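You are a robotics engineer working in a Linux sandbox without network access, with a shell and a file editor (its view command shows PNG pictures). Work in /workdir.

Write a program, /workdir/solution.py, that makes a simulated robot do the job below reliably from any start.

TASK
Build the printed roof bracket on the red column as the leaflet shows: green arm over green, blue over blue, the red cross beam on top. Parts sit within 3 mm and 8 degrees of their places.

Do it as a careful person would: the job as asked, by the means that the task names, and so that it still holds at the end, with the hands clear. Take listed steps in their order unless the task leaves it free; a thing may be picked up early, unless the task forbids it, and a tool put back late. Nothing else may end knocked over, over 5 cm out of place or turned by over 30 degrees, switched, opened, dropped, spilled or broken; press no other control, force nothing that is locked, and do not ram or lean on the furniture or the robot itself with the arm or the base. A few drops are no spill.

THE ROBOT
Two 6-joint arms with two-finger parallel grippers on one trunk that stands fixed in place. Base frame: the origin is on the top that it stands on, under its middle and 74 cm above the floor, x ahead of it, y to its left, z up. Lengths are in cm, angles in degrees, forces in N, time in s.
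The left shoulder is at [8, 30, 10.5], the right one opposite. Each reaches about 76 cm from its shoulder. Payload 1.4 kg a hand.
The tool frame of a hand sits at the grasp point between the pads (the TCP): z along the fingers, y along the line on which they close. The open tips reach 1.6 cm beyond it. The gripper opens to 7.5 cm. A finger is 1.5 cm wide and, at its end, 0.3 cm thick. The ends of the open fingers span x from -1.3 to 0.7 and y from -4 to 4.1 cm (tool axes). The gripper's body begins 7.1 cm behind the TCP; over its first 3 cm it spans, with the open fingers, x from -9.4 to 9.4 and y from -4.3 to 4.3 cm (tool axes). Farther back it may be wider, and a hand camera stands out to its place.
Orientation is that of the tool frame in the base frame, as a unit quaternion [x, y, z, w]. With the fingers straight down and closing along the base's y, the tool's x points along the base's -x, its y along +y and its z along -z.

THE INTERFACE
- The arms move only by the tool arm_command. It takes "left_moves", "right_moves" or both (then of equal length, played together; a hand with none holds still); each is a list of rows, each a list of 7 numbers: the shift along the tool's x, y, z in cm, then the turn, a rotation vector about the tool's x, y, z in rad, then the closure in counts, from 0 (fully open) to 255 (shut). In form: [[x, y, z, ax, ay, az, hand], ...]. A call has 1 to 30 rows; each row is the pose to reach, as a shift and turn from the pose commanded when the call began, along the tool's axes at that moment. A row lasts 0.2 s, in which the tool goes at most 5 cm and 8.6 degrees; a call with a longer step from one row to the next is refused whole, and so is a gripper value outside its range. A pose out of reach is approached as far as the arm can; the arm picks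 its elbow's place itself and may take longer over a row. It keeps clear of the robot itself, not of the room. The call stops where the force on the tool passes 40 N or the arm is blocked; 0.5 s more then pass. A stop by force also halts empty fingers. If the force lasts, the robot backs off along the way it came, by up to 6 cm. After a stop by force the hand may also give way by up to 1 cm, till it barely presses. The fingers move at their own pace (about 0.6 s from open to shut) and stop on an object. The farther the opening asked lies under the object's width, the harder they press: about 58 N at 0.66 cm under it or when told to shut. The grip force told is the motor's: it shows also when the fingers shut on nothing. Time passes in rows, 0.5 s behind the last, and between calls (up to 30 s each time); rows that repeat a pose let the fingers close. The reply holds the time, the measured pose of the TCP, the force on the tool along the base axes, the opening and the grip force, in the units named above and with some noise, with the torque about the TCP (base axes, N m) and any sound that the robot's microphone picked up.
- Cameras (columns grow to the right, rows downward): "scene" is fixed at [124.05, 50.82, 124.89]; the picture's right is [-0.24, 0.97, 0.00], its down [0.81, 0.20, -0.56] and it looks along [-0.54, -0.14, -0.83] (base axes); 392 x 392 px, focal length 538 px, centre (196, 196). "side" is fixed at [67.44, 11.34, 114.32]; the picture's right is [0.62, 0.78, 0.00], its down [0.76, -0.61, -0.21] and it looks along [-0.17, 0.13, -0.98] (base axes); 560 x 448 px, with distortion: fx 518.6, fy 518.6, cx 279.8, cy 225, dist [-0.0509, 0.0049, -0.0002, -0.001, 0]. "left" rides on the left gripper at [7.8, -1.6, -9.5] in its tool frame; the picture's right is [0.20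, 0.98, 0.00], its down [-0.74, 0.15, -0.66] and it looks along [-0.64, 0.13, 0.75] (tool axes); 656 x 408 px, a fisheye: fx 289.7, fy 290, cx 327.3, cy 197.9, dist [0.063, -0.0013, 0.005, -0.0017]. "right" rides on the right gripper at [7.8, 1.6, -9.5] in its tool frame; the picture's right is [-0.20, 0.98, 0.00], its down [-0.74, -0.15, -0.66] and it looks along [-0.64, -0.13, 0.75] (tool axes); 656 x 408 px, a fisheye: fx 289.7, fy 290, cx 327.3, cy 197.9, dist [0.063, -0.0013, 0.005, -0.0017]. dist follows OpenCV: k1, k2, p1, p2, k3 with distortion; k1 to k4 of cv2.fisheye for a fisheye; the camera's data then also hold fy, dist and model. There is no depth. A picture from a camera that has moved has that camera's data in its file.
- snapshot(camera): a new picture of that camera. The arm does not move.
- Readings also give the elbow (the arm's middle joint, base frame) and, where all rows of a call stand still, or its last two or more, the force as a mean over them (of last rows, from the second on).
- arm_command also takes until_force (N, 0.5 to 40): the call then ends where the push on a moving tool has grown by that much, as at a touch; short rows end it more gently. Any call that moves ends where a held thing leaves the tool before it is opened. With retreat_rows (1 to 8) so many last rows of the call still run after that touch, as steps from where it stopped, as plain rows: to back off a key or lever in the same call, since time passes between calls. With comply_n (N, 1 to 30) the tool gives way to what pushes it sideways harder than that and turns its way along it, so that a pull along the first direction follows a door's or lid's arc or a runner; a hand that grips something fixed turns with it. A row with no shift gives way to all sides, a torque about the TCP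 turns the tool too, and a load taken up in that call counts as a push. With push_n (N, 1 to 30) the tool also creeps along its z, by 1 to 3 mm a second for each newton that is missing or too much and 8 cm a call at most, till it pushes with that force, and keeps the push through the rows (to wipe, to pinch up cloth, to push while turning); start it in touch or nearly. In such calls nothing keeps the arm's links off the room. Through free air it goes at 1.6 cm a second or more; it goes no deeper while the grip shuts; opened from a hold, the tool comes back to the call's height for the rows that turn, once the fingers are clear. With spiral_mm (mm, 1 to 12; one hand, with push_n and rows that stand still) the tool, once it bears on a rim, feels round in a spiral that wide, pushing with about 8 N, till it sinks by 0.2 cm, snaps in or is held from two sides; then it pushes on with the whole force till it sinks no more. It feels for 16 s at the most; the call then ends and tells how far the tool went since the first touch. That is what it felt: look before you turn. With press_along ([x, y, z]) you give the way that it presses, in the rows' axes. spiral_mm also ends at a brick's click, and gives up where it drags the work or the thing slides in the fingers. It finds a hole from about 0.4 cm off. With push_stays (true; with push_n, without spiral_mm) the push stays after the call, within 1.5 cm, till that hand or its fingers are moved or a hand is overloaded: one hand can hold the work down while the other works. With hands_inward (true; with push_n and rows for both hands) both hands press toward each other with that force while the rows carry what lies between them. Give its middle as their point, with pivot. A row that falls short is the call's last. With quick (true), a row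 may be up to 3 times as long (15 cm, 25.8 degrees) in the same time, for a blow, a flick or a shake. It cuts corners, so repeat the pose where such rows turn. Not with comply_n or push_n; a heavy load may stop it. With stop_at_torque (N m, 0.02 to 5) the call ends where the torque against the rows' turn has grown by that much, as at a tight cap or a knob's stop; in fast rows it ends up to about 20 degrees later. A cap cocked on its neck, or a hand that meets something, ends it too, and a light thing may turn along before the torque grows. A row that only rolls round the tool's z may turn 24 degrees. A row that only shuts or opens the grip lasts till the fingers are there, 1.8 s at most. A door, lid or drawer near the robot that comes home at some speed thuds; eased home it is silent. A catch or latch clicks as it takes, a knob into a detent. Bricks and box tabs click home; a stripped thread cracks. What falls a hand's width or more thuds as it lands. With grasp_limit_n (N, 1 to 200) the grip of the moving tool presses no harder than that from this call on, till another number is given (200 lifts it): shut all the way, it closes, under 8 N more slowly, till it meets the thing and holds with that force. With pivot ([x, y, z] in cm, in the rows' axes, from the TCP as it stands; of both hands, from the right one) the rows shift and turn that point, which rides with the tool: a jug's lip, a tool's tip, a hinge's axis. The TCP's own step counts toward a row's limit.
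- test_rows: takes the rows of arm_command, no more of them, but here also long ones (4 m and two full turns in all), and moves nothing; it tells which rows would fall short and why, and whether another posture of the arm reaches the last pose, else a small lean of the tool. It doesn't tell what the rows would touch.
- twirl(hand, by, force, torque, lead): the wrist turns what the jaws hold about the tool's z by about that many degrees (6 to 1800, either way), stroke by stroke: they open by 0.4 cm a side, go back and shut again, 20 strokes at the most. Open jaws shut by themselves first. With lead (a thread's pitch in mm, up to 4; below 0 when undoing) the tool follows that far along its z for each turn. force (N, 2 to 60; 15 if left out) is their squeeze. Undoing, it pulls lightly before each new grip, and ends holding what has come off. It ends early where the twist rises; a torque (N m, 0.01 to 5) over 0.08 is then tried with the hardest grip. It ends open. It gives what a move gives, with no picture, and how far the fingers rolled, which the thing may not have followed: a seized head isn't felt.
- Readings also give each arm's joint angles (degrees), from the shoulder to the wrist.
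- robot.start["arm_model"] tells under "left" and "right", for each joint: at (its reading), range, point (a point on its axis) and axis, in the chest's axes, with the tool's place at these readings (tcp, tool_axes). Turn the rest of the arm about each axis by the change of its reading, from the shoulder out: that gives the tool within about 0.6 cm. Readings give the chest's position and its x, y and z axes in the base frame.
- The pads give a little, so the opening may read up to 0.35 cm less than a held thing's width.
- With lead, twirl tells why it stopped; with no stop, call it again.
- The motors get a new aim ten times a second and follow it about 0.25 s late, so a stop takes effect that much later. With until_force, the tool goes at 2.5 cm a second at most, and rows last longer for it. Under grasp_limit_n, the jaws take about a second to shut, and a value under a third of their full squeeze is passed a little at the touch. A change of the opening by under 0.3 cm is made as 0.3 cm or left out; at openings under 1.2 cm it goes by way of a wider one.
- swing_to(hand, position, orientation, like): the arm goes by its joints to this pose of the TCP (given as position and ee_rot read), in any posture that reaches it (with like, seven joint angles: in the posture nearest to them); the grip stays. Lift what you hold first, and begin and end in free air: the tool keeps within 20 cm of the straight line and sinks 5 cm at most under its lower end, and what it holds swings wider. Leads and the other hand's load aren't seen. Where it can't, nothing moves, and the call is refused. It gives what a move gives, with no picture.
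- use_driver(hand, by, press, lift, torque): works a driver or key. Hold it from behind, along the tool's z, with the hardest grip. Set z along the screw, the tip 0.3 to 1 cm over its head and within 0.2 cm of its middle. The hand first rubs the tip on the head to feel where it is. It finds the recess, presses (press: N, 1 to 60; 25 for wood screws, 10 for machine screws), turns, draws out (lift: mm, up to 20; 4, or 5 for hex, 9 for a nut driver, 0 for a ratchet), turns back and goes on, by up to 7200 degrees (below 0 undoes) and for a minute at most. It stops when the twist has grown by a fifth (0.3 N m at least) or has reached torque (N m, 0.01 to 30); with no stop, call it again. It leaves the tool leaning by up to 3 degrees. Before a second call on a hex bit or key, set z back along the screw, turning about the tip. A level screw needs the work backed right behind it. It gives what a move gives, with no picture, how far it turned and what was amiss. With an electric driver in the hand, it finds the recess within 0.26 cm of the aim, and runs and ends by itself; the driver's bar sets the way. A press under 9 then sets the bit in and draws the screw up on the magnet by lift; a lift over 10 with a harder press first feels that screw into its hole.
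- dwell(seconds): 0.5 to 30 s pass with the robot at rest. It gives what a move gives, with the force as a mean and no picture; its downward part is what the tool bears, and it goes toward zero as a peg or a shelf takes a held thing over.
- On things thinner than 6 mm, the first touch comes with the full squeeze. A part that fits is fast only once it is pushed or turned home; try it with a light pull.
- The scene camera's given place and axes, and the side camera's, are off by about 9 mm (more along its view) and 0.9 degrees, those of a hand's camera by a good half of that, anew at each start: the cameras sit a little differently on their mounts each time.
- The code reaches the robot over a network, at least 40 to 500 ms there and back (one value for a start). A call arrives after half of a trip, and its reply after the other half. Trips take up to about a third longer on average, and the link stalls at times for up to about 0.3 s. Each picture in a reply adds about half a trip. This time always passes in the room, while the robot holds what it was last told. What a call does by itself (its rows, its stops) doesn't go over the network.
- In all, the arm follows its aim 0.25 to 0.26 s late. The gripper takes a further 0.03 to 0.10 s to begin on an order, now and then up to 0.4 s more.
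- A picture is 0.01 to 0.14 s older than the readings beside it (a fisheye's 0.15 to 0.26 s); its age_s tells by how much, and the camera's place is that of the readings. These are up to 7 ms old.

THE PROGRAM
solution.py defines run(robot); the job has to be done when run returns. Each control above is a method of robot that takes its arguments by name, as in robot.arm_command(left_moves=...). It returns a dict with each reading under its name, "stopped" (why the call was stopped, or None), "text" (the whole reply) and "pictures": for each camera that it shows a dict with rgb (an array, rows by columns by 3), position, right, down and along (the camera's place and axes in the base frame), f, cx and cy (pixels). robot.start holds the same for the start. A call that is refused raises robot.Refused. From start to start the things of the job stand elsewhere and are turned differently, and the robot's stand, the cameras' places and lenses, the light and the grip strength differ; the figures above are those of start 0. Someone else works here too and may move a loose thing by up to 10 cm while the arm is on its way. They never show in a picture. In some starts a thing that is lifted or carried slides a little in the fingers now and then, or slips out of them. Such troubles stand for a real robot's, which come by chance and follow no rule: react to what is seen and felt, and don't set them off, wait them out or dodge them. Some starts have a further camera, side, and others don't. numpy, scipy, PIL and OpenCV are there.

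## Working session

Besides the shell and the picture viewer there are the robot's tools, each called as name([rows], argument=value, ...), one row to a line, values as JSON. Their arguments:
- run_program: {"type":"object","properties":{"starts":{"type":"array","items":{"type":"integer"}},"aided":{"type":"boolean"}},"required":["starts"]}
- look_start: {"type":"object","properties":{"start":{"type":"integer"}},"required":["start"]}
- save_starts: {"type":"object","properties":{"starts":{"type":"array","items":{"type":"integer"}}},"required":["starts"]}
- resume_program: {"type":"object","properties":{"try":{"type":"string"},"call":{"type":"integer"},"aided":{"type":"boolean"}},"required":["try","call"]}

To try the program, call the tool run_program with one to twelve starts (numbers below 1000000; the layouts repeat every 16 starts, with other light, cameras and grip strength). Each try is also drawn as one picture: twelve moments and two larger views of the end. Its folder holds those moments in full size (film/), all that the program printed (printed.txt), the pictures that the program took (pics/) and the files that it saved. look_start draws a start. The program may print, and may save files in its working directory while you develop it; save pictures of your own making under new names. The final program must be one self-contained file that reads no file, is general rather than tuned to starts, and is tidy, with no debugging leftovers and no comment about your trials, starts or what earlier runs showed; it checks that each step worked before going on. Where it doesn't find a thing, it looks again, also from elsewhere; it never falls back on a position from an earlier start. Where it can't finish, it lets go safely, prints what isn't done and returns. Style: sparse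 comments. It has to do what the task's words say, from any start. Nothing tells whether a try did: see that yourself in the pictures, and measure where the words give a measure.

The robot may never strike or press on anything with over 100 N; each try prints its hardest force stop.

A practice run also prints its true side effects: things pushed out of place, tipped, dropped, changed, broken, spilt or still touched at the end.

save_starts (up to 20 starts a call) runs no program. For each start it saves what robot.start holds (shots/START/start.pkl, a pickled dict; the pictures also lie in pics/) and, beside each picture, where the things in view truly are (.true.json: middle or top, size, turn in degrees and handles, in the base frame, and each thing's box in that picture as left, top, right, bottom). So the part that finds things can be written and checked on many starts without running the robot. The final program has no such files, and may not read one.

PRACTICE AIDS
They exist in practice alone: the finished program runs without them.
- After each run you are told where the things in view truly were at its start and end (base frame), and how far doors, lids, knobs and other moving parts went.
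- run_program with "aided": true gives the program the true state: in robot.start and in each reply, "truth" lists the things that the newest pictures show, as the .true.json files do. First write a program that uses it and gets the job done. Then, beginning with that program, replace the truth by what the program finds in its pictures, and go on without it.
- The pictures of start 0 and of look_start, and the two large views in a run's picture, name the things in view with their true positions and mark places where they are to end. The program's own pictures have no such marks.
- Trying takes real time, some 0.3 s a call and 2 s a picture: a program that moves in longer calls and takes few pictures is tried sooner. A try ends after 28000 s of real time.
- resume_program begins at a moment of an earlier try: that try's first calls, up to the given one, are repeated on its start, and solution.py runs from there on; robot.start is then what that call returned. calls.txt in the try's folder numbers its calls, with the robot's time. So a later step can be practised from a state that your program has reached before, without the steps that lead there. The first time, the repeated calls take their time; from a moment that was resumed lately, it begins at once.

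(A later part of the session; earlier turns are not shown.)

```bash
cd /workdir && ls && wc -l s/*.py
```

```text
pics
runs
s
shots
solution.py
start0
w
   305 s/a_geometry.py
   249 s/b_vision.py
   405 s/c_scene.py
   233 s/d_room.py
    79 s/e_arm.py
   302 s/f_hand.py
   369 s/g_job.py
    77 s/z_dev.py
  2019 total
```

```bash
cd /workdir && cat s/a_geometry.py s/b_vision.py
```

```text
"""Builds the printed roof bracket on the column with one arm and its hand camera.

Lengths are in cm, angles in radians, poses are 4 x 4 matrices. The table top is z = 0.
"""
import itertools
from collections import Counter, namedtuple

import cv2
import numpy as np
from scipy.sparse.csgraph import dijkstra
from scipy.spatial import ConvexHull
from scipy.spatial.transform import Rotation

DEG = np.pi / 180
X, Y, Z = 0, 1, 2
norm = np.linalg.norm


class Setback(Exception):
    """A step didn't work out and has to be planned anew."""


class Lost(Setback):
    """A part doesn't show where it was."""

    def __init__(self, part):
        super().__init__(f'the {part.kind} does not show where it was')
        self.part = part


class Jammed(Setback):
    """A part doesn't sink into its place."""


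class Awkward(Setback):
    def __init__(self, part):
        super().__init__(f'the {part.kind} cannot be put there as it is held')


class Stuck(Exception):
    """The job can't be finished."""


# ---------------------------------------------------------------- poses

def shift(x=0., y=0., z=0.):
    T = np.tile(np.eye(4), np.broadcast(x, y, z).shape + (1, 1))
    T[..., 0, 3], T[..., 1, 3], T[..., 2, 3] = x, y, z
    return T


def turn(axis, angle):
    T = np.tile(np.eye(4), np.shape(angle) + (1, 1))
    i, j = (axis + 1) % 3, (axis + 2) % 3
    T[..., i, i] = T[..., j, j] = np.cos(angle)
    T[..., j, i] = np.sin(angle)
    T[..., i, j] = -T[..., j, i]
    return T


def pose(rotation, position):
    T = shift(*position)
    T[:3, :3] = rotation
    return T


def inv(T):
    return np.linalg.inv(T)


def exp(twist):
    return pose(Rotation.from_rotvec(twist[3:]).as_matrix(), twist[:3])


def log(T):
    return np.concatenate([T[..., :3, 3], Rotation.from_matrix(T[..., :3, :3]).as_rotvec()], -1)


def adjoint(T):
    R = T[:3, :3]
    return np.block([[R, np.cross(T[:3, 3], R.T).T], [np.zeros((3, 3)), R]])


def apply(T, points):
    return points @ np.swapaxes(T[..., :3, :3], -1, -2) + T[..., None, :3, 3]


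def unit(v):
    return v / (norm(v, axis=-1, keepdims=True) + 1e-12)


def heading(T):
    return np.arctan2(T[1, 0], T[0, 0])


def distance(A, B):
    return norm(A[..., :3, 3] - B[..., :3, 3], axis=-1)


# ---------------------------------------------------------------- the arm

FOOT = {'left': np.array([6., 30., 10.5]), 'right': np.array([6., -30., 10.5])}
UPPER, FORE, FORE_RISE, WRIST = 26.403, 24.497, 6.002, 7.401
STRAIGHT = np.arctan2(FORE_RISE, FORE)
DOWN = turn(Y, np.pi)
FLANGE = shift(-4.4, 0, -16.63) @ DOWN
LOWEST = np.array([-148, -88, 2, -88, -88, -118]) * DEG
HIGHEST = np.array([148, 118, 175, 88, 88, 118]) * DEG


def links(hand, q):
    upper = shift(*FOOT[hand]) @ turn(Z, q[..., 0]) @ shift(2) @ turn(Y, q[..., 1])
    fore = upper @ shift(z=UPPER) @ turn(Y, q[..., 2] - np.pi / 2)
    wrist = fore @ shift(FORE, 0, FORE_RISE) @ turn(Y, q[..., 3] - np.pi / 2)
    tool = wrist @ shift(z=-WRIST) @ turn(X, q[..., 4]) @ turn(Z, q[..., 5]) @ FLANGE
    return upper, fore, wrist, tool


def joints_for(hand, T):
    """Joint angles for tool poses, and how far (cm) each lies beyond the stretched arm."""
    T = T @ inv(FLANGE)
    w = T[..., :3, 3] - FOOT[hand]
    swivel = np.arctan2(w[..., 1], w[..., 0])
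    M = turn(Z, -swivel) @ T
    pitch = np.arctan2(M[..., 0, 2], M[..., 2, 2])
    r = np.hypot(w[..., 0], w[..., 1]) - 2 + WRIST * np.sin(pitch)
    z = w[..., 2] + WRIST * np.cos(pitch)
    fore = np.hypot(FORE, FORE_RISE)
    bend = np.arccos(np.clip((r * r + z * z - UPPER ** 2 - fore ** 2) / (2 * UPPER * fore), -1, 1))
    shoulder = np.arctan2(r, z) - np.arctan2(fore * np.sin(bend), UPPER + fore * np.cos(bend))
    elbow = bend + STRAIGHT
    q = [swivel, shoulder, elbow, pitch + np.pi - shoulder - elbow,
         -np.arcsin(np.clip(M[..., 1, 2], -1, 1)), np.arctan2(M[..., 1, 0], M[..., 1, 1])]
    return np.stack(q, -1), np.hypot(r, z) - UPPER - fore


def gravity_load(hand, q):
    """The weight's torque on joints 2 to 6, each in parts of its usual size."""
    upper, fore, wrist, tool = links(hand, q)
    grip = tool @ shift(-4.4, 0, -9)
    roll = wrist @ shift(z=-WRIST)
    masses = [(1.4, upper @ shift(z=UPPER / 2)), (1., fore @ shift(FORE / 2, 0, 3)), (.47, wrist), (.4, roll),
              (.5, grip), (.1, tool @ shift(6, 0, -9))]
    axes = [(upper, Y, 0, 50), (fore, Y, 1, 50), (wrist, Y, 3, 10), (roll, X, 4, 5), (grip, Z, 5, 2)]
    return np.stack([sum(m * np.cross(A[..., :3, k], T[..., :3, 3] - A[..., :3, 3])[..., 2] for m, T in masses[first:])
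                     / usual for A, k, first, usual in axes], -1)


def read_pose(reply, hand):
    return pose(Rotation.from_quat(reply[hand + '_ee_rot']).as_matrix(), reply[hand + '_position'])


def read_joints(reply, hand):
    """The joint readings, made finer with the reading of the tool's place."""
    a, side = np.array(reply[hand + '_joint angles'], float), 1 if hand == 'right' else -1
    q = np.array([side * a[0], a[1], a[3], a[4], -side * (a[5] - 90), -side * a[6]]) * DEG
    p = links(hand, q + np.vstack([np.zeros(6), 1e-5 * np.eye(6)]))[3][:, :3, 3]
    J = (p[1:] - p[0]).T / 1e-5
    return q + J.T @ np.linalg.solve(J @ J.T + 200 * np.eye(3), np.array(reply[hand + '_position']) - p[0])


# ---------------------------------------------------------------- shapes

OTHER, RED, ORANGE, YELLOW, GREEN, BLUE, GREY, DARK, WOOD = range(9)


class Shape:
    """A union of convex pieces, with samples along its edges."""

    def __init__(self, colour, pieces, step=.12):
        self.colour, self.pieces, self.step = colour, pieces, step
        planes, samples = [], []
        for v in pieces:
            hull = ConvexHull(v)
            eq = hull.equations
            planes.append(eq[np.unique(eq.round(4) + 0., axis=0, return_index=True)[1]])
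            for f, k in np.ndindex(*hull.neighbors.shape):
                g = hull.neighbors[f, k]
                if g > f and eq[f, :3] @ eq[g, :3] < .9999:
                    a, b = v[np.delete(hull.simplices[f], k)]
                    n = max(1, int(norm(b - a) / step))
                    along = a + (np.arange(n)[:, None] + .5) / n * (b - a)
                    samples.append(np.c_[along, np.tile(np.r_[unit(b - a), eq[f, :3], eq[g, :3]], (n, 1))])
        self.planes = np.vstack(planes)
        self.first = np.cumsum([0] + [len(p) for p in planes])[:-1]
        self.corners = np.vstack(pieces)
        self.bounds = np.array([[v.min(0) for v in pieces], [v.max(0) for v in pieces]])
        s = np.vstack(samples)
        across = .02 * unit(s[:, 6:9] - s[:, 9:])
        s = s[(self.distance(s[:, :3] + across) > 1e-4) & (self.distance(s[:, :3] - across) > 1e-4)]
        self.points, self.tangents, self.faces1, self.faces2 = np.split(s, 4, axis=1)
        self.low, self.high = self.corners.min(0), self.corners.max(0)
        self.centre = (self.low + self.high) / 2
        self.radius = norm(self.corners - self.centre, axis=1).max()

    def distance(self, points):
        """A lower bound of each point's distance, negative inside."""
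        planes = np.maximum.reduceat(points @ self.planes[:, :3].T + self.planes[:, 3], self.first, axis=1)
        boxes = norm(points[:, None] - np.clip(points[:, None], *self.bounds), axis=2)
        return np.where(planes > 0, np.maximum(planes, boxes), planes).min(1)

    def cast(self, origin, rays):
        depth = np.full(len(rays), np.inf)
        w = self.centre - origin
        near = np.flatnonzero(w @ w - (rays @ w) ** 2 < self.radius ** 2)
        if len(near):
            slope = rays[near] @ self.planes[:, :3].T
            slope[np.abs(slope) < 1e-9] = 1e-9
            t = -(self.planes[:, :3] @ origin + self.planes[:, 3]) / slope
            enter = np.maximum.reduceat(np.where(slope < 0, t, -np.inf), self.first, axis=1)
            leave = np.minimum.reduceat(np.where(slope > 0, t, np.inf), self.first, axis=1)
            depth[near] = np.where((enter < leave) & (enter > 0), enter, np.inf).min(1)
        return depth


def box(xs, ys, zs):
    return np.array(list(itertools.product(xs, ys, zs)), float)


def tiers(*levels, x=0.):
    return np.vstack([box((x - half, x + half), (-half, half), [z]) for half, z in levels])


def discs(*levels, sides=32):
    angles = np.arange(sides) * 2 * np.pi / sides
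    return np.vstack([np.c_[r * np.cos(angles), r * np.sin(angles), np.full(sides, z)] for r, z in levels])


def bar(profile, half):
    return np.array([[x, y, z] for x, z in profile for y in (-half, half)], float)


def around(piece, quarters):
    return [apply(turn(Z, k * np.pi / 2), piece) for k in quarters]


def arm_shape(colour, half):
    end = [(half - 1.85, 0), (half - .48, .52), (half, 1.29), (half, 2.41)]
    if colour == GREEN:
        notch, middle = [(.95, 0), (.95, 2.26), (1.1, 2.41)], (0, 1.2)
    else:
        notch, middle = [(1.1, 0), (.95, .15), (.95, 2.41)], (1.2, 2.41)
    peg = tiers((.4, 2.41), (.4, 3.), (.3, 3.1), x=half - 1.4)
    return Shape(colour, around(bar(notch + end, .9), (0, 2)) + around(peg, (0, 2))
                 + [box((-.95, .95), (-.9, .9), middle)])


CAP_EAR = np.vstack([box((.94, 2.8), (.94, 2.8), (1.8, 2.8)), box((1.14, 2.8), (1.14, 2.8), [3.])])
BLOCK_WALL = bar([(.94, 1.21), (1.5, 1.21), (1.5, 2.1), (1.1, 2.1), (.94, 1.94)], 1.5)
SHAPES = {
    'base': [Shape(GREY, [tiers((7, 0), (7, 2.), (6.8, 2.2)), discs((2.9, 2.2), (2.4, 2.7), sides=16)]),
             Shape(RED, [discs((2.19, 2.7), (2.19, 7.2)), tiers((.8, 7.2), (.8, 8.13), (.68, 8.25))])],
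    'cap': [Shape(ORANGE, [tiers((2.1, 0), (2.8, 1.22), (2.8, 1.8))] + around(CAP_EAR, range(4)))],
    'block': [Shape(YELLOW, [tiers((1.03, 0), (1.5, .83), (1.5, 1.21))] + around(BLOCK_WALL, (1, 3)))],
    'short green arm': [arm_shape(GREEN, 6.2)],
    'short blue arm': [arm_shape(BLUE, 6.2)],
    'long green arm': [arm_shape(GREEN, 10.2)],
    'long blue arm': [arm_shape(BLUE, 10.2)],
    'cross beam': [Shape(RED, around(box((-10.8, 10.8), (-.87, .87), (0, 2)), (0, 1)))],
}
COUNT = {kind: 8 if kind == 'block' else 1 for kind in SHAPES}
FOLDS = {kind: 4 if kind in ('base', 'cap', 'cross beam') else 2 for kind in SHAPES}

# The leaflet's steps: what goes where on the base, how deep it sinks in, and on which earlier places it rests.
Place = namedtuple('Place', 'kind pose depth supports')
QUARTER = [turn(Z, k * np.pi / 2) for k in range(4)]
PLACES = ([Place('cap', shift(z=7.2), 1.05, ()),
           Place('short green arm', shift(z=9.), 1.2, (0,)),
           Place('short blue arm', QUARTER[1] @ shift(z=9.), 2.4, (0, 1))]
          + [Place('block', QUARTER[k] @ shift(4.8, 0, 11.4), .7, (1 + k % 2,)) for k in range(4)]
          + [Place('long green arm', shift(z=12.6), .9, (3, 4, 5, 6)),
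             Place('long blue arm', QUARTER[1] @ shift(z=12.6), 2.4, (4, 6, 7))]
          + [Place('block', QUARTER[k] @ shift(8.8, 0, 15.), .7, (7 + k % 2,)) for k in range(4)]
          + [Place('cross beam', shift(z=16.2), .9, (9, 10, 11, 12))])

# The leaflet leans back from its lower edge, which runs along its x.
LEAFLET_LEAN = turn(X, -27 * DEG)
LEAFLET = Shape(GREY, [apply(LEAFLET_LEAN, box((-21, 21), (0, .3), (0, 30.2))), box((-21, 21), (0, 19.3), (0, .5)),
                       np.vstack([box((-16, 16), (0, 19.3), [0]), box((-16, 16), [13.5], [26.5])])], step=2)

# A finger by its sections in the tool frame: z, front x, back x, inner y, outer y in front, outer y behind.
FINGER_SECTIONS = np.array([[1.6, .54, -.5, -.08, .19, .19], [1.45, .52, -.76, -.07, .28, .28],
                            [0, .43, -2.31, .01, .55, .5], [-2, .52, -4.05, .12, 1.08, .9],
                            [-4.3, .5, -6.13, .25, 2.1, 1.6]])


def finger_shape(side):
    rings = [np.array([[front, side * inner, z], [back, side * inner, z], [front, side * a, z], [back, side * b, z]])
             for z, front, back, inner, a, b in FINGER_SECTIONS]
    return Shape(DARK, [np.vstack(pair) for pair in zip(rings, rings[1:])])


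FINGERS = {side: finger_shape(side) for side in (-1, 1)}
PALM = Shape(OTHER, [box((-9.8, 1.2), (-6.8, 6.8), (-8, -3.7))], step=2)


def rests(kind):
    """The ways in which a part can lie on a flat top, upright first."""
    tilts = [np.eye(4), turn(X, np.pi), turn(X, np.pi / 2), turn(Y, np.pi / 2)]
    count = {'base': 1, 'cross beam': 1, 'cap': 3, 'block': 4}.get(kind, 3)
    shape = SHAPES[kind][0]
    poses = [T @ shift(*-shape.centre) for T in tilts[:count]]
    return [shift(z=-apply(T, shape.corners)[:, 2].min()) @ T for T in poses]


# ---------------------------------------------------------------- pictures

WOOD_COLOUR = np.array([185, 140, 92], np.float32)
TINTS = np.array([[0, 0, 0], [.68, .17, .15], [.62, .26, .12], [.5, .41, .09], [.2, .56, .24], [.16, .28, .56],
                  [.36, .33, .31], [.36, .33, .31]], np.float32)
TINT_RANGE = np.array([0, .27, .2, .12, .27, .27, .09, 1])
CELL = .25
Body = namedtuple('Body', 'shape T part')
Edges = namedtuple('Edges', 'body rays normals depths')


def hsv(image):
    return cv2.split(cv2.cvtColor(image.astype(np.float32) / 255, cv2.COLOR_RGB2HSV))


def white_balance(picture):
    h, s, v = hsv(picture['rgb'])
    wood = (h > 20) & (h < 45) & (s > .33) & (s < .72) & (v > .3)
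    return (WOOD_COLOUR / np.median(picture['rgb'][wood], 0) if wood.mean() > .02 else np.ones(3)).astype(np.float32)


def camera_pose(picture):
    axes = np.array([picture['right'], picture['down'], picture['along']]).T
    return pose(Rotation.from_matrix(axes).as_matrix(), picture['position'])


class View:
    """One picture. Points and rays are given in the camera's frame."""

    def __init__(self, picture, gain):
        self.lens, self.f = picture, picture['f']
        self.image = picture['rgb'].astype(np.float32) * gain
        h, s, v = hsv(cv2.GaussianBlur(self.image, (0, 0), .7))
        self.labels = np.zeros(h.shape, np.uint8)
        self.labels[s < .3] = GREY
        self.labels[(h > 24) & (h < 36) & (s >= .33)] = WOOD
        self.labels[(v < .4) & (s < .45)] = DARK
        for colour, low, high, vivid in ((RED, -14, 11, .5), (ORANGE, 11, 23, .64), (YELLOW, 34.5, 55, .62),
                                         (YELLOW, 39, 55, .45), (GREEN, 65, 150, .3), (BLUE, 214, 260, .28)):
            self.labels[((h - low) % 360 < high - low) & (s > vivid) & (v > .08)] = colour
        self.white = (s < .22) & (v > .55)
        black = cv2.morphologyEx((picture['rgb'].max(2) < 9).astype(np.uint8), cv2.MORPH_OPEN, np.ones((5, 5)))
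        self.valid = cv2.erode(1 - black, np.ones((7, 7)), borderValue=0)

    def project(self, P):
        lens, k = self.lens, self.lens.get('dist')
        if lens.get('model') == 'fisheye':
            r = np.hypot(P[..., 0], P[..., 1]) + 1e-9
            angle = np.minimum(np.arctan2(r, P[..., 2]), 1.5)
            scale = angle * np.polyval([k[3], k[2], k[1], k[0], 1], angle ** 2) / r
        else:
            scale = 1 / np.maximum(P[..., 2], 1e-3)
            if k is not None:
                scale = scale * (1 + k[0] * np.minimum((P[..., 0] ** 2 + P[..., 1] ** 2) * scale ** 2, 2))
        return np.stack([self.f * scale * P[..., 0] + lens['cx'],
                         lens.get('fy', self.f) * scale * P[..., 1] + lens['cy']], -1).astype(np.float32)

    def sample(self, layer, P, smooth=False):
        uv = self.project(P if P.ndim == 3 else P[:, None])
        values = cv2.remap(layer, uv, None, cv2.INTER_LINEAR if smooth else cv2.INTER_NEAREST)
        return values if P.ndim == 3 else values[:, 0]

    def across(self, layer, edges, pixels, smooth=False):
        steps = np.atleast_2d(pixels)[..., None] / self.f
        return self.sample(layer, edges.rays[:, None] + steps * edges.normals[:, None], smooth)

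    def contour(self, body):
        shape, T = body.shape, body.T
        sight = shape.points - inv(T)[:3, 3]
        rim = np.flatnonzero((sight * shape.faces1).sum(1) * (sight * shape.faces2).sum(1) < 0)
        P = apply(T, shape.points[rim])
        rays, depths = unit(P), norm(P, axis=1)
        normals = np.cross(shape.tangents[rim] @ T[:3, :3].T, rays)
        length = norm(normals, axis=1) * shape.step * self.f / depths
        outward = (shape.faces1[rim] + shape.faces2[rim]) @ T[:3, :3].T
        normals = unit(normals) * np.sign((normals * outward).sum(1))[:, None]
        keep = np.diff(np.floor(np.cumsum(np.minimum(1, length / 3))), prepend=0) > 0
        keep &= self.sample(self.valid, P) > 0
        return rays[keep], normals[keep], depths[keep]

    def outline(self, bodies, which):
        """Where the given bodies should show a clear border against something of another colour."""
        found = [(np.full(len(c[0]), i),) + c for i in which for c in [self.contour(bodies[i])]]
        edges = Edges(*map(np.concatenate, zip(*found)))
        rays = edges.rays[:, None] + np.array([-3, -.5, .5, 3])[:, None] / self.f * edges.normals[:, None]
        depth, hit = (a.reshape(-1, 4) for a in trace(bodies, unit(rays).reshape(-1, 3)))
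        colours = np.array([b.shape.colour for b in bodies] + [WOOD])
        seen, own = colours[hit], colours[edges.body]
        clear = ((hit[:, 1] == edges.body) & (seen[:, 0] == own) & (seen[:, 2] != own) & (seen[:, 3] == seen[:, 2])
                 & (seen[:, 2] != DARK)
                 & (depth[:, 2] > edges.depths - .05) & (depth[:, 3] > edges.depths - .3))
        return Edges(*(a[clear] for a in edges)), own[clear]

    def rough_border(self, edges, colours, reach):
        """Pixels from each edge sample to the nearest end of its colour."""
        steps = np.arange(-reach.max() - 4, reach.max() + 4.1)
        inside = self.across(self.labels, edges, steps) == colours[:, None]
        total = np.cumsum(np.c_[np.zeros(len(inside)), inside], 1)
        at = np.arange(4, len(steps) - 4)
        drop = (2 * total[:, at] - total[:, at - 3] - total[:, at + 3]) / 3
        offset = steps[at] - .5
        best = (drop - .25 * np.abs(offset) / reach[:, None] - 9 * (np.abs(offset) > reach[:, None])).argmax(1)
        return offset[None, best], drop[None, np.arange(len(best)), best] > .6

    def fine_border(self, edges, colours, reach):
        """The same to a fraction of a pixel: once by tint alone, which ignores shading, and once by any contrast."""
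        steps = np.arange(-reach - 3, reach + 3.1, .5)
        rgb = self.across(self.image, edges, steps, True)
        finger, each, at = colours == DARK, np.arange(len(colours)), np.arange(6, len(steps) - 6)
        tint = (rgb + 2) / (rgb.sum(2, keepdims=True) + 6) - TINTS[colours][:, None]
        glare = (TINTS[GREY] - TINTS[colours])[:, None]
        paling = np.clip((tint * unit(glare)).sum(2, keepdims=True), 0, norm(glare, axis=2, keepdims=True))
        bright = np.log(rgb + 5)

        def rise(values):
            return (values[:, at + 2] + values[:, at + 3] - values[:, at - 2] - values[:, at - 3]) / 2

        by_tint = np.where(finger[:, None], .1 * rise(bright.max(2)), rise(norm(tint, axis=2)))
        by_contrast = .15 * norm(rise(bright), axis=2) * ~finger[:, None]
        results = []
        for strength, strange, shading in ((by_tint, tint, ~finger), (by_contrast, tint - paling * unit(glare), 0 * each)):
            best = at[(strength * (1 - .3 * (steps[at] / (reach + .5)) ** 2)).argmax(1)]
            offset, sharp = self.refine(edges, steps[best], shading)
            fitting = norm(strange[each, best - 5], axis=1) < TINT_RANGE[colours]
            results.append((offset, sharp & fitting & (strength[each, best - 6] > .035)))
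        return map(np.array, zip(*results))

    def refine(self, edges, start, shading):
        """Where the border lies when the light on both sides of it is mixed linearly."""
        offset = start
        for _ in range(3):
            light = 255 * (self.across(self.image, edges, offset[:, None] + np.arange(-2.5, 2.6, .5), True) / 255) ** 2.2
            inner = light[:, :2].mean(1)
            change = light[:, -2:].mean(1) - inner
            shade = unit(inner + 1e-3) * shading[:, None]
            axis = unit(change - .9 * shade * (change * shade).sum(1, keepdims=True))
            contrast = (change * axis).sum(1) + 1e-6
            share = ((light[:, 2:-2] - inner[:, None]) * axis[:, None]).sum(2) / contrast[:, None]
            offset = offset + np.clip((.5 - share).sum(1) / 2, -1, 1)
        return offset, (contrast > 4) & (np.abs(offset - start) < 1.5)


def trace(bodies, rays):
    depth, hit = np.full(len(rays), np.inf), np.full(len(rays), -1)
    for i, body in enumerate(bodies):
        d = body.shape.cast(inv(body.T)[:3, 3], rays @ body.T[:3, :3])
        nearer = d < depth
        depth[nearer], hit[nearer] = d[nearer], i
    return depth, hit


def grid(centre, half, z, cell=CELL):
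    steps = np.arange(-half, half + 1) * cell
    return np.stack(np.broadcast_arrays(centre[0] + steps, centre[1] + steps[:, None], z), -1)


def grow(mask, cells):
    return cv2.dilate(mask.astype(np.uint8), cv2.getStructuringElement(cv2.MORPH_ELLIPSE, (2 * cells + 1,) * 2)) > 0


class TopView:
    """A picture laid out on a level plane, in which parts are found by their outlines."""

    def __init__(self, view, camera, bodies, centre, reach, floor=0.):
        self.eye, self.floor = camera[:3, 3], floor
        self.points = grid(centre, int(reach / CELL), floor + 1)
        self.local = apply(inv(camera), self.points)
        self.labels = view.sample(view.labels, self.local)
        steep = self.eye[2] - floor - 1 > .27 * norm(self.local, axis=2)
        self.valid = (view.sample(view.valid, self.local) > 0) & steep
        self.dull = grow(~grow(~np.isin(self.labels, (GREY, DARK)), 4), 5)
        self.bodies, self.camera = list(bodies), camera

    def covered(self, where):
        """What of the given cells lies behind things that are known already."""
        mask = np.zeros(self.valid.shape, bool)
        mask[where] = trace(self.bodies, unit(self.local[where]))[1] >= 0
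        return mask

    def shadow(self, shape, T, centre, half):
        mask = np.zeros((2 * half + 1,) * 2, np.uint8)
        for piece in shape.pieces:
            sight = apply(T, piece) - self.eye
            flat = self.eye[:2] + sight[:, :2] * (self.floor + 1 - self.eye[2]) / np.minimum(sight[:, 2:], -1)
            corners = np.round(((flat - centre[:2]) / CELL + half) * 16).astype(np.int32)
            cv2.fillConvexPoly(mask, cv2.convexHull(corners), 1, shift=4)
        return mask

    def match(self, kind, tumbled, blob):
        """The pose of a part of this kind that best covers the blob, its score, and whether it shows whole."""
        shapes, cells = SHAPES[kind], np.argwhere(blob)
        row, col = cells.mean(0).round().astype(int)
        centre = self.points[row, col]
        slant = norm(centre[:2] - self.eye[:2]) / (self.eye[2] - centre[2])
        half = int((shapes[0].radius * 1.15 + (9 if kind == 'base' else 2.5) * slant + 1) / CELL)
        play = int(min(np.ptp(cells, axis=0).max() / 2 + 6, 40))
        size = half + play
        near = np.zeros_like(blob)
        near[max(0, row - size):row + size + 1, max(0, col - size):col + size + 1] = True

        def cut(layer):
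            return np.pad(layer, size)[row:row + 2 * size + 1, col:col + 2 * size + 1]

        labels, known = cut(self.labels), cut(self.covered(near & self.valid))
        unknown = known | ~cut(self.valid) | (cut(self.dull) & (kind != 'base') & (self.floor == 0))
        worth = [np.where(unknown, .05 - .3 * known, np.where(labels == s.colour, 1, -.8)).astype(np.float32)
                 * (.2 if s.colour == GREY else 1) for s in shapes]
        best = -np.inf, None, None
        for i, rest in enumerate(rests(kind)[:None if tumbled else 1]):
            step = 10 if shapes[0].radius < 5 else 4
            for yaw in np.arange(0, 360 / (FOLDS[kind] if i < 2 else 1), step) * DEG:
                T = shift(centre[0], centre[1], self.floor) @ turn(Z, yaw) @ rest
                masks = [self.shadow(s, T, centre, half) for s in shapes]
                masks[0] = masks[0] > sum(masks[1:])
                score = sum(cv2.matchTemplate(w, m.astype(np.float32), cv2.TM_CCORR) for w, m in zip(worth, masks))
                r, c = np.unravel_index(score.argmax(), score.shape)
                if score[r, c] > best[0]:
                    best = score[r, c], shift((c - play) * CELL, (r - play) * CELL) @ T
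        score, T = best
        masks = [self.shadow(s, T, centre, size) > 0 for s in shapes]
        whole, masks[0] = np.any(masks, 0), masks[0] > sum(masks[1:])
        ring = grow(whole, 4) & ~grow(whole, 2) & ~known & cut(self.valid)
        filled = min((labels[m & ~unknown] == s.colour).sum() / (m & ~unknown).sum().clip(1) for s, m in zip(shapes, masks))
        on_table = np.isin(labels[ring], (WOOD, RED, ORANGE, YELLOW, GREEN, BLUE)).sum() >= .5 * ring.sum()
        return score, T, filled > .6 and unknown[whole].mean() < .15 and (on_table or self.floor > 0)

    def find(self, region, tumbled=()):
        """Parts that the known things don't account for."""
        found = []
        for colour in (RED, ORANGE, GREEN, BLUE, YELLOW):
            kinds = [k for k, shapes in SHAPES.items() if shapes[-1].colour == colour]
            left = (self.labels == colour) & self.valid
            left &= ~grow(self.covered(left), 3)
            for _ in range(12):
                count, index, stats, _ = cv2.connectedComponentsWithStats(left.astype(np.uint8))
                if count < 2 or stats[1:, 4].max() * CELL ** 2 < (4 if colour == YELLOW else 11):
                    break
                blob = index == 1 + stats[1:, 4].argmax()
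                if region(self.points[blob].mean(0)):
                    (_, T, whole), kind = max(((self.match(k, k in tumbled, blob), k) for k in kinds),
                                              key=lambda m: m[0][0])
                    if whole:
                        found.append((kind, T))
                        self.bodies += [Body(s, inv(self.camera) @ T, None) for s in SHAPES[kind]]
                        blob = grow(self.covered(blob), 3) if self.covered(blob).any() else blob
                left &= ~blob
        return found
```

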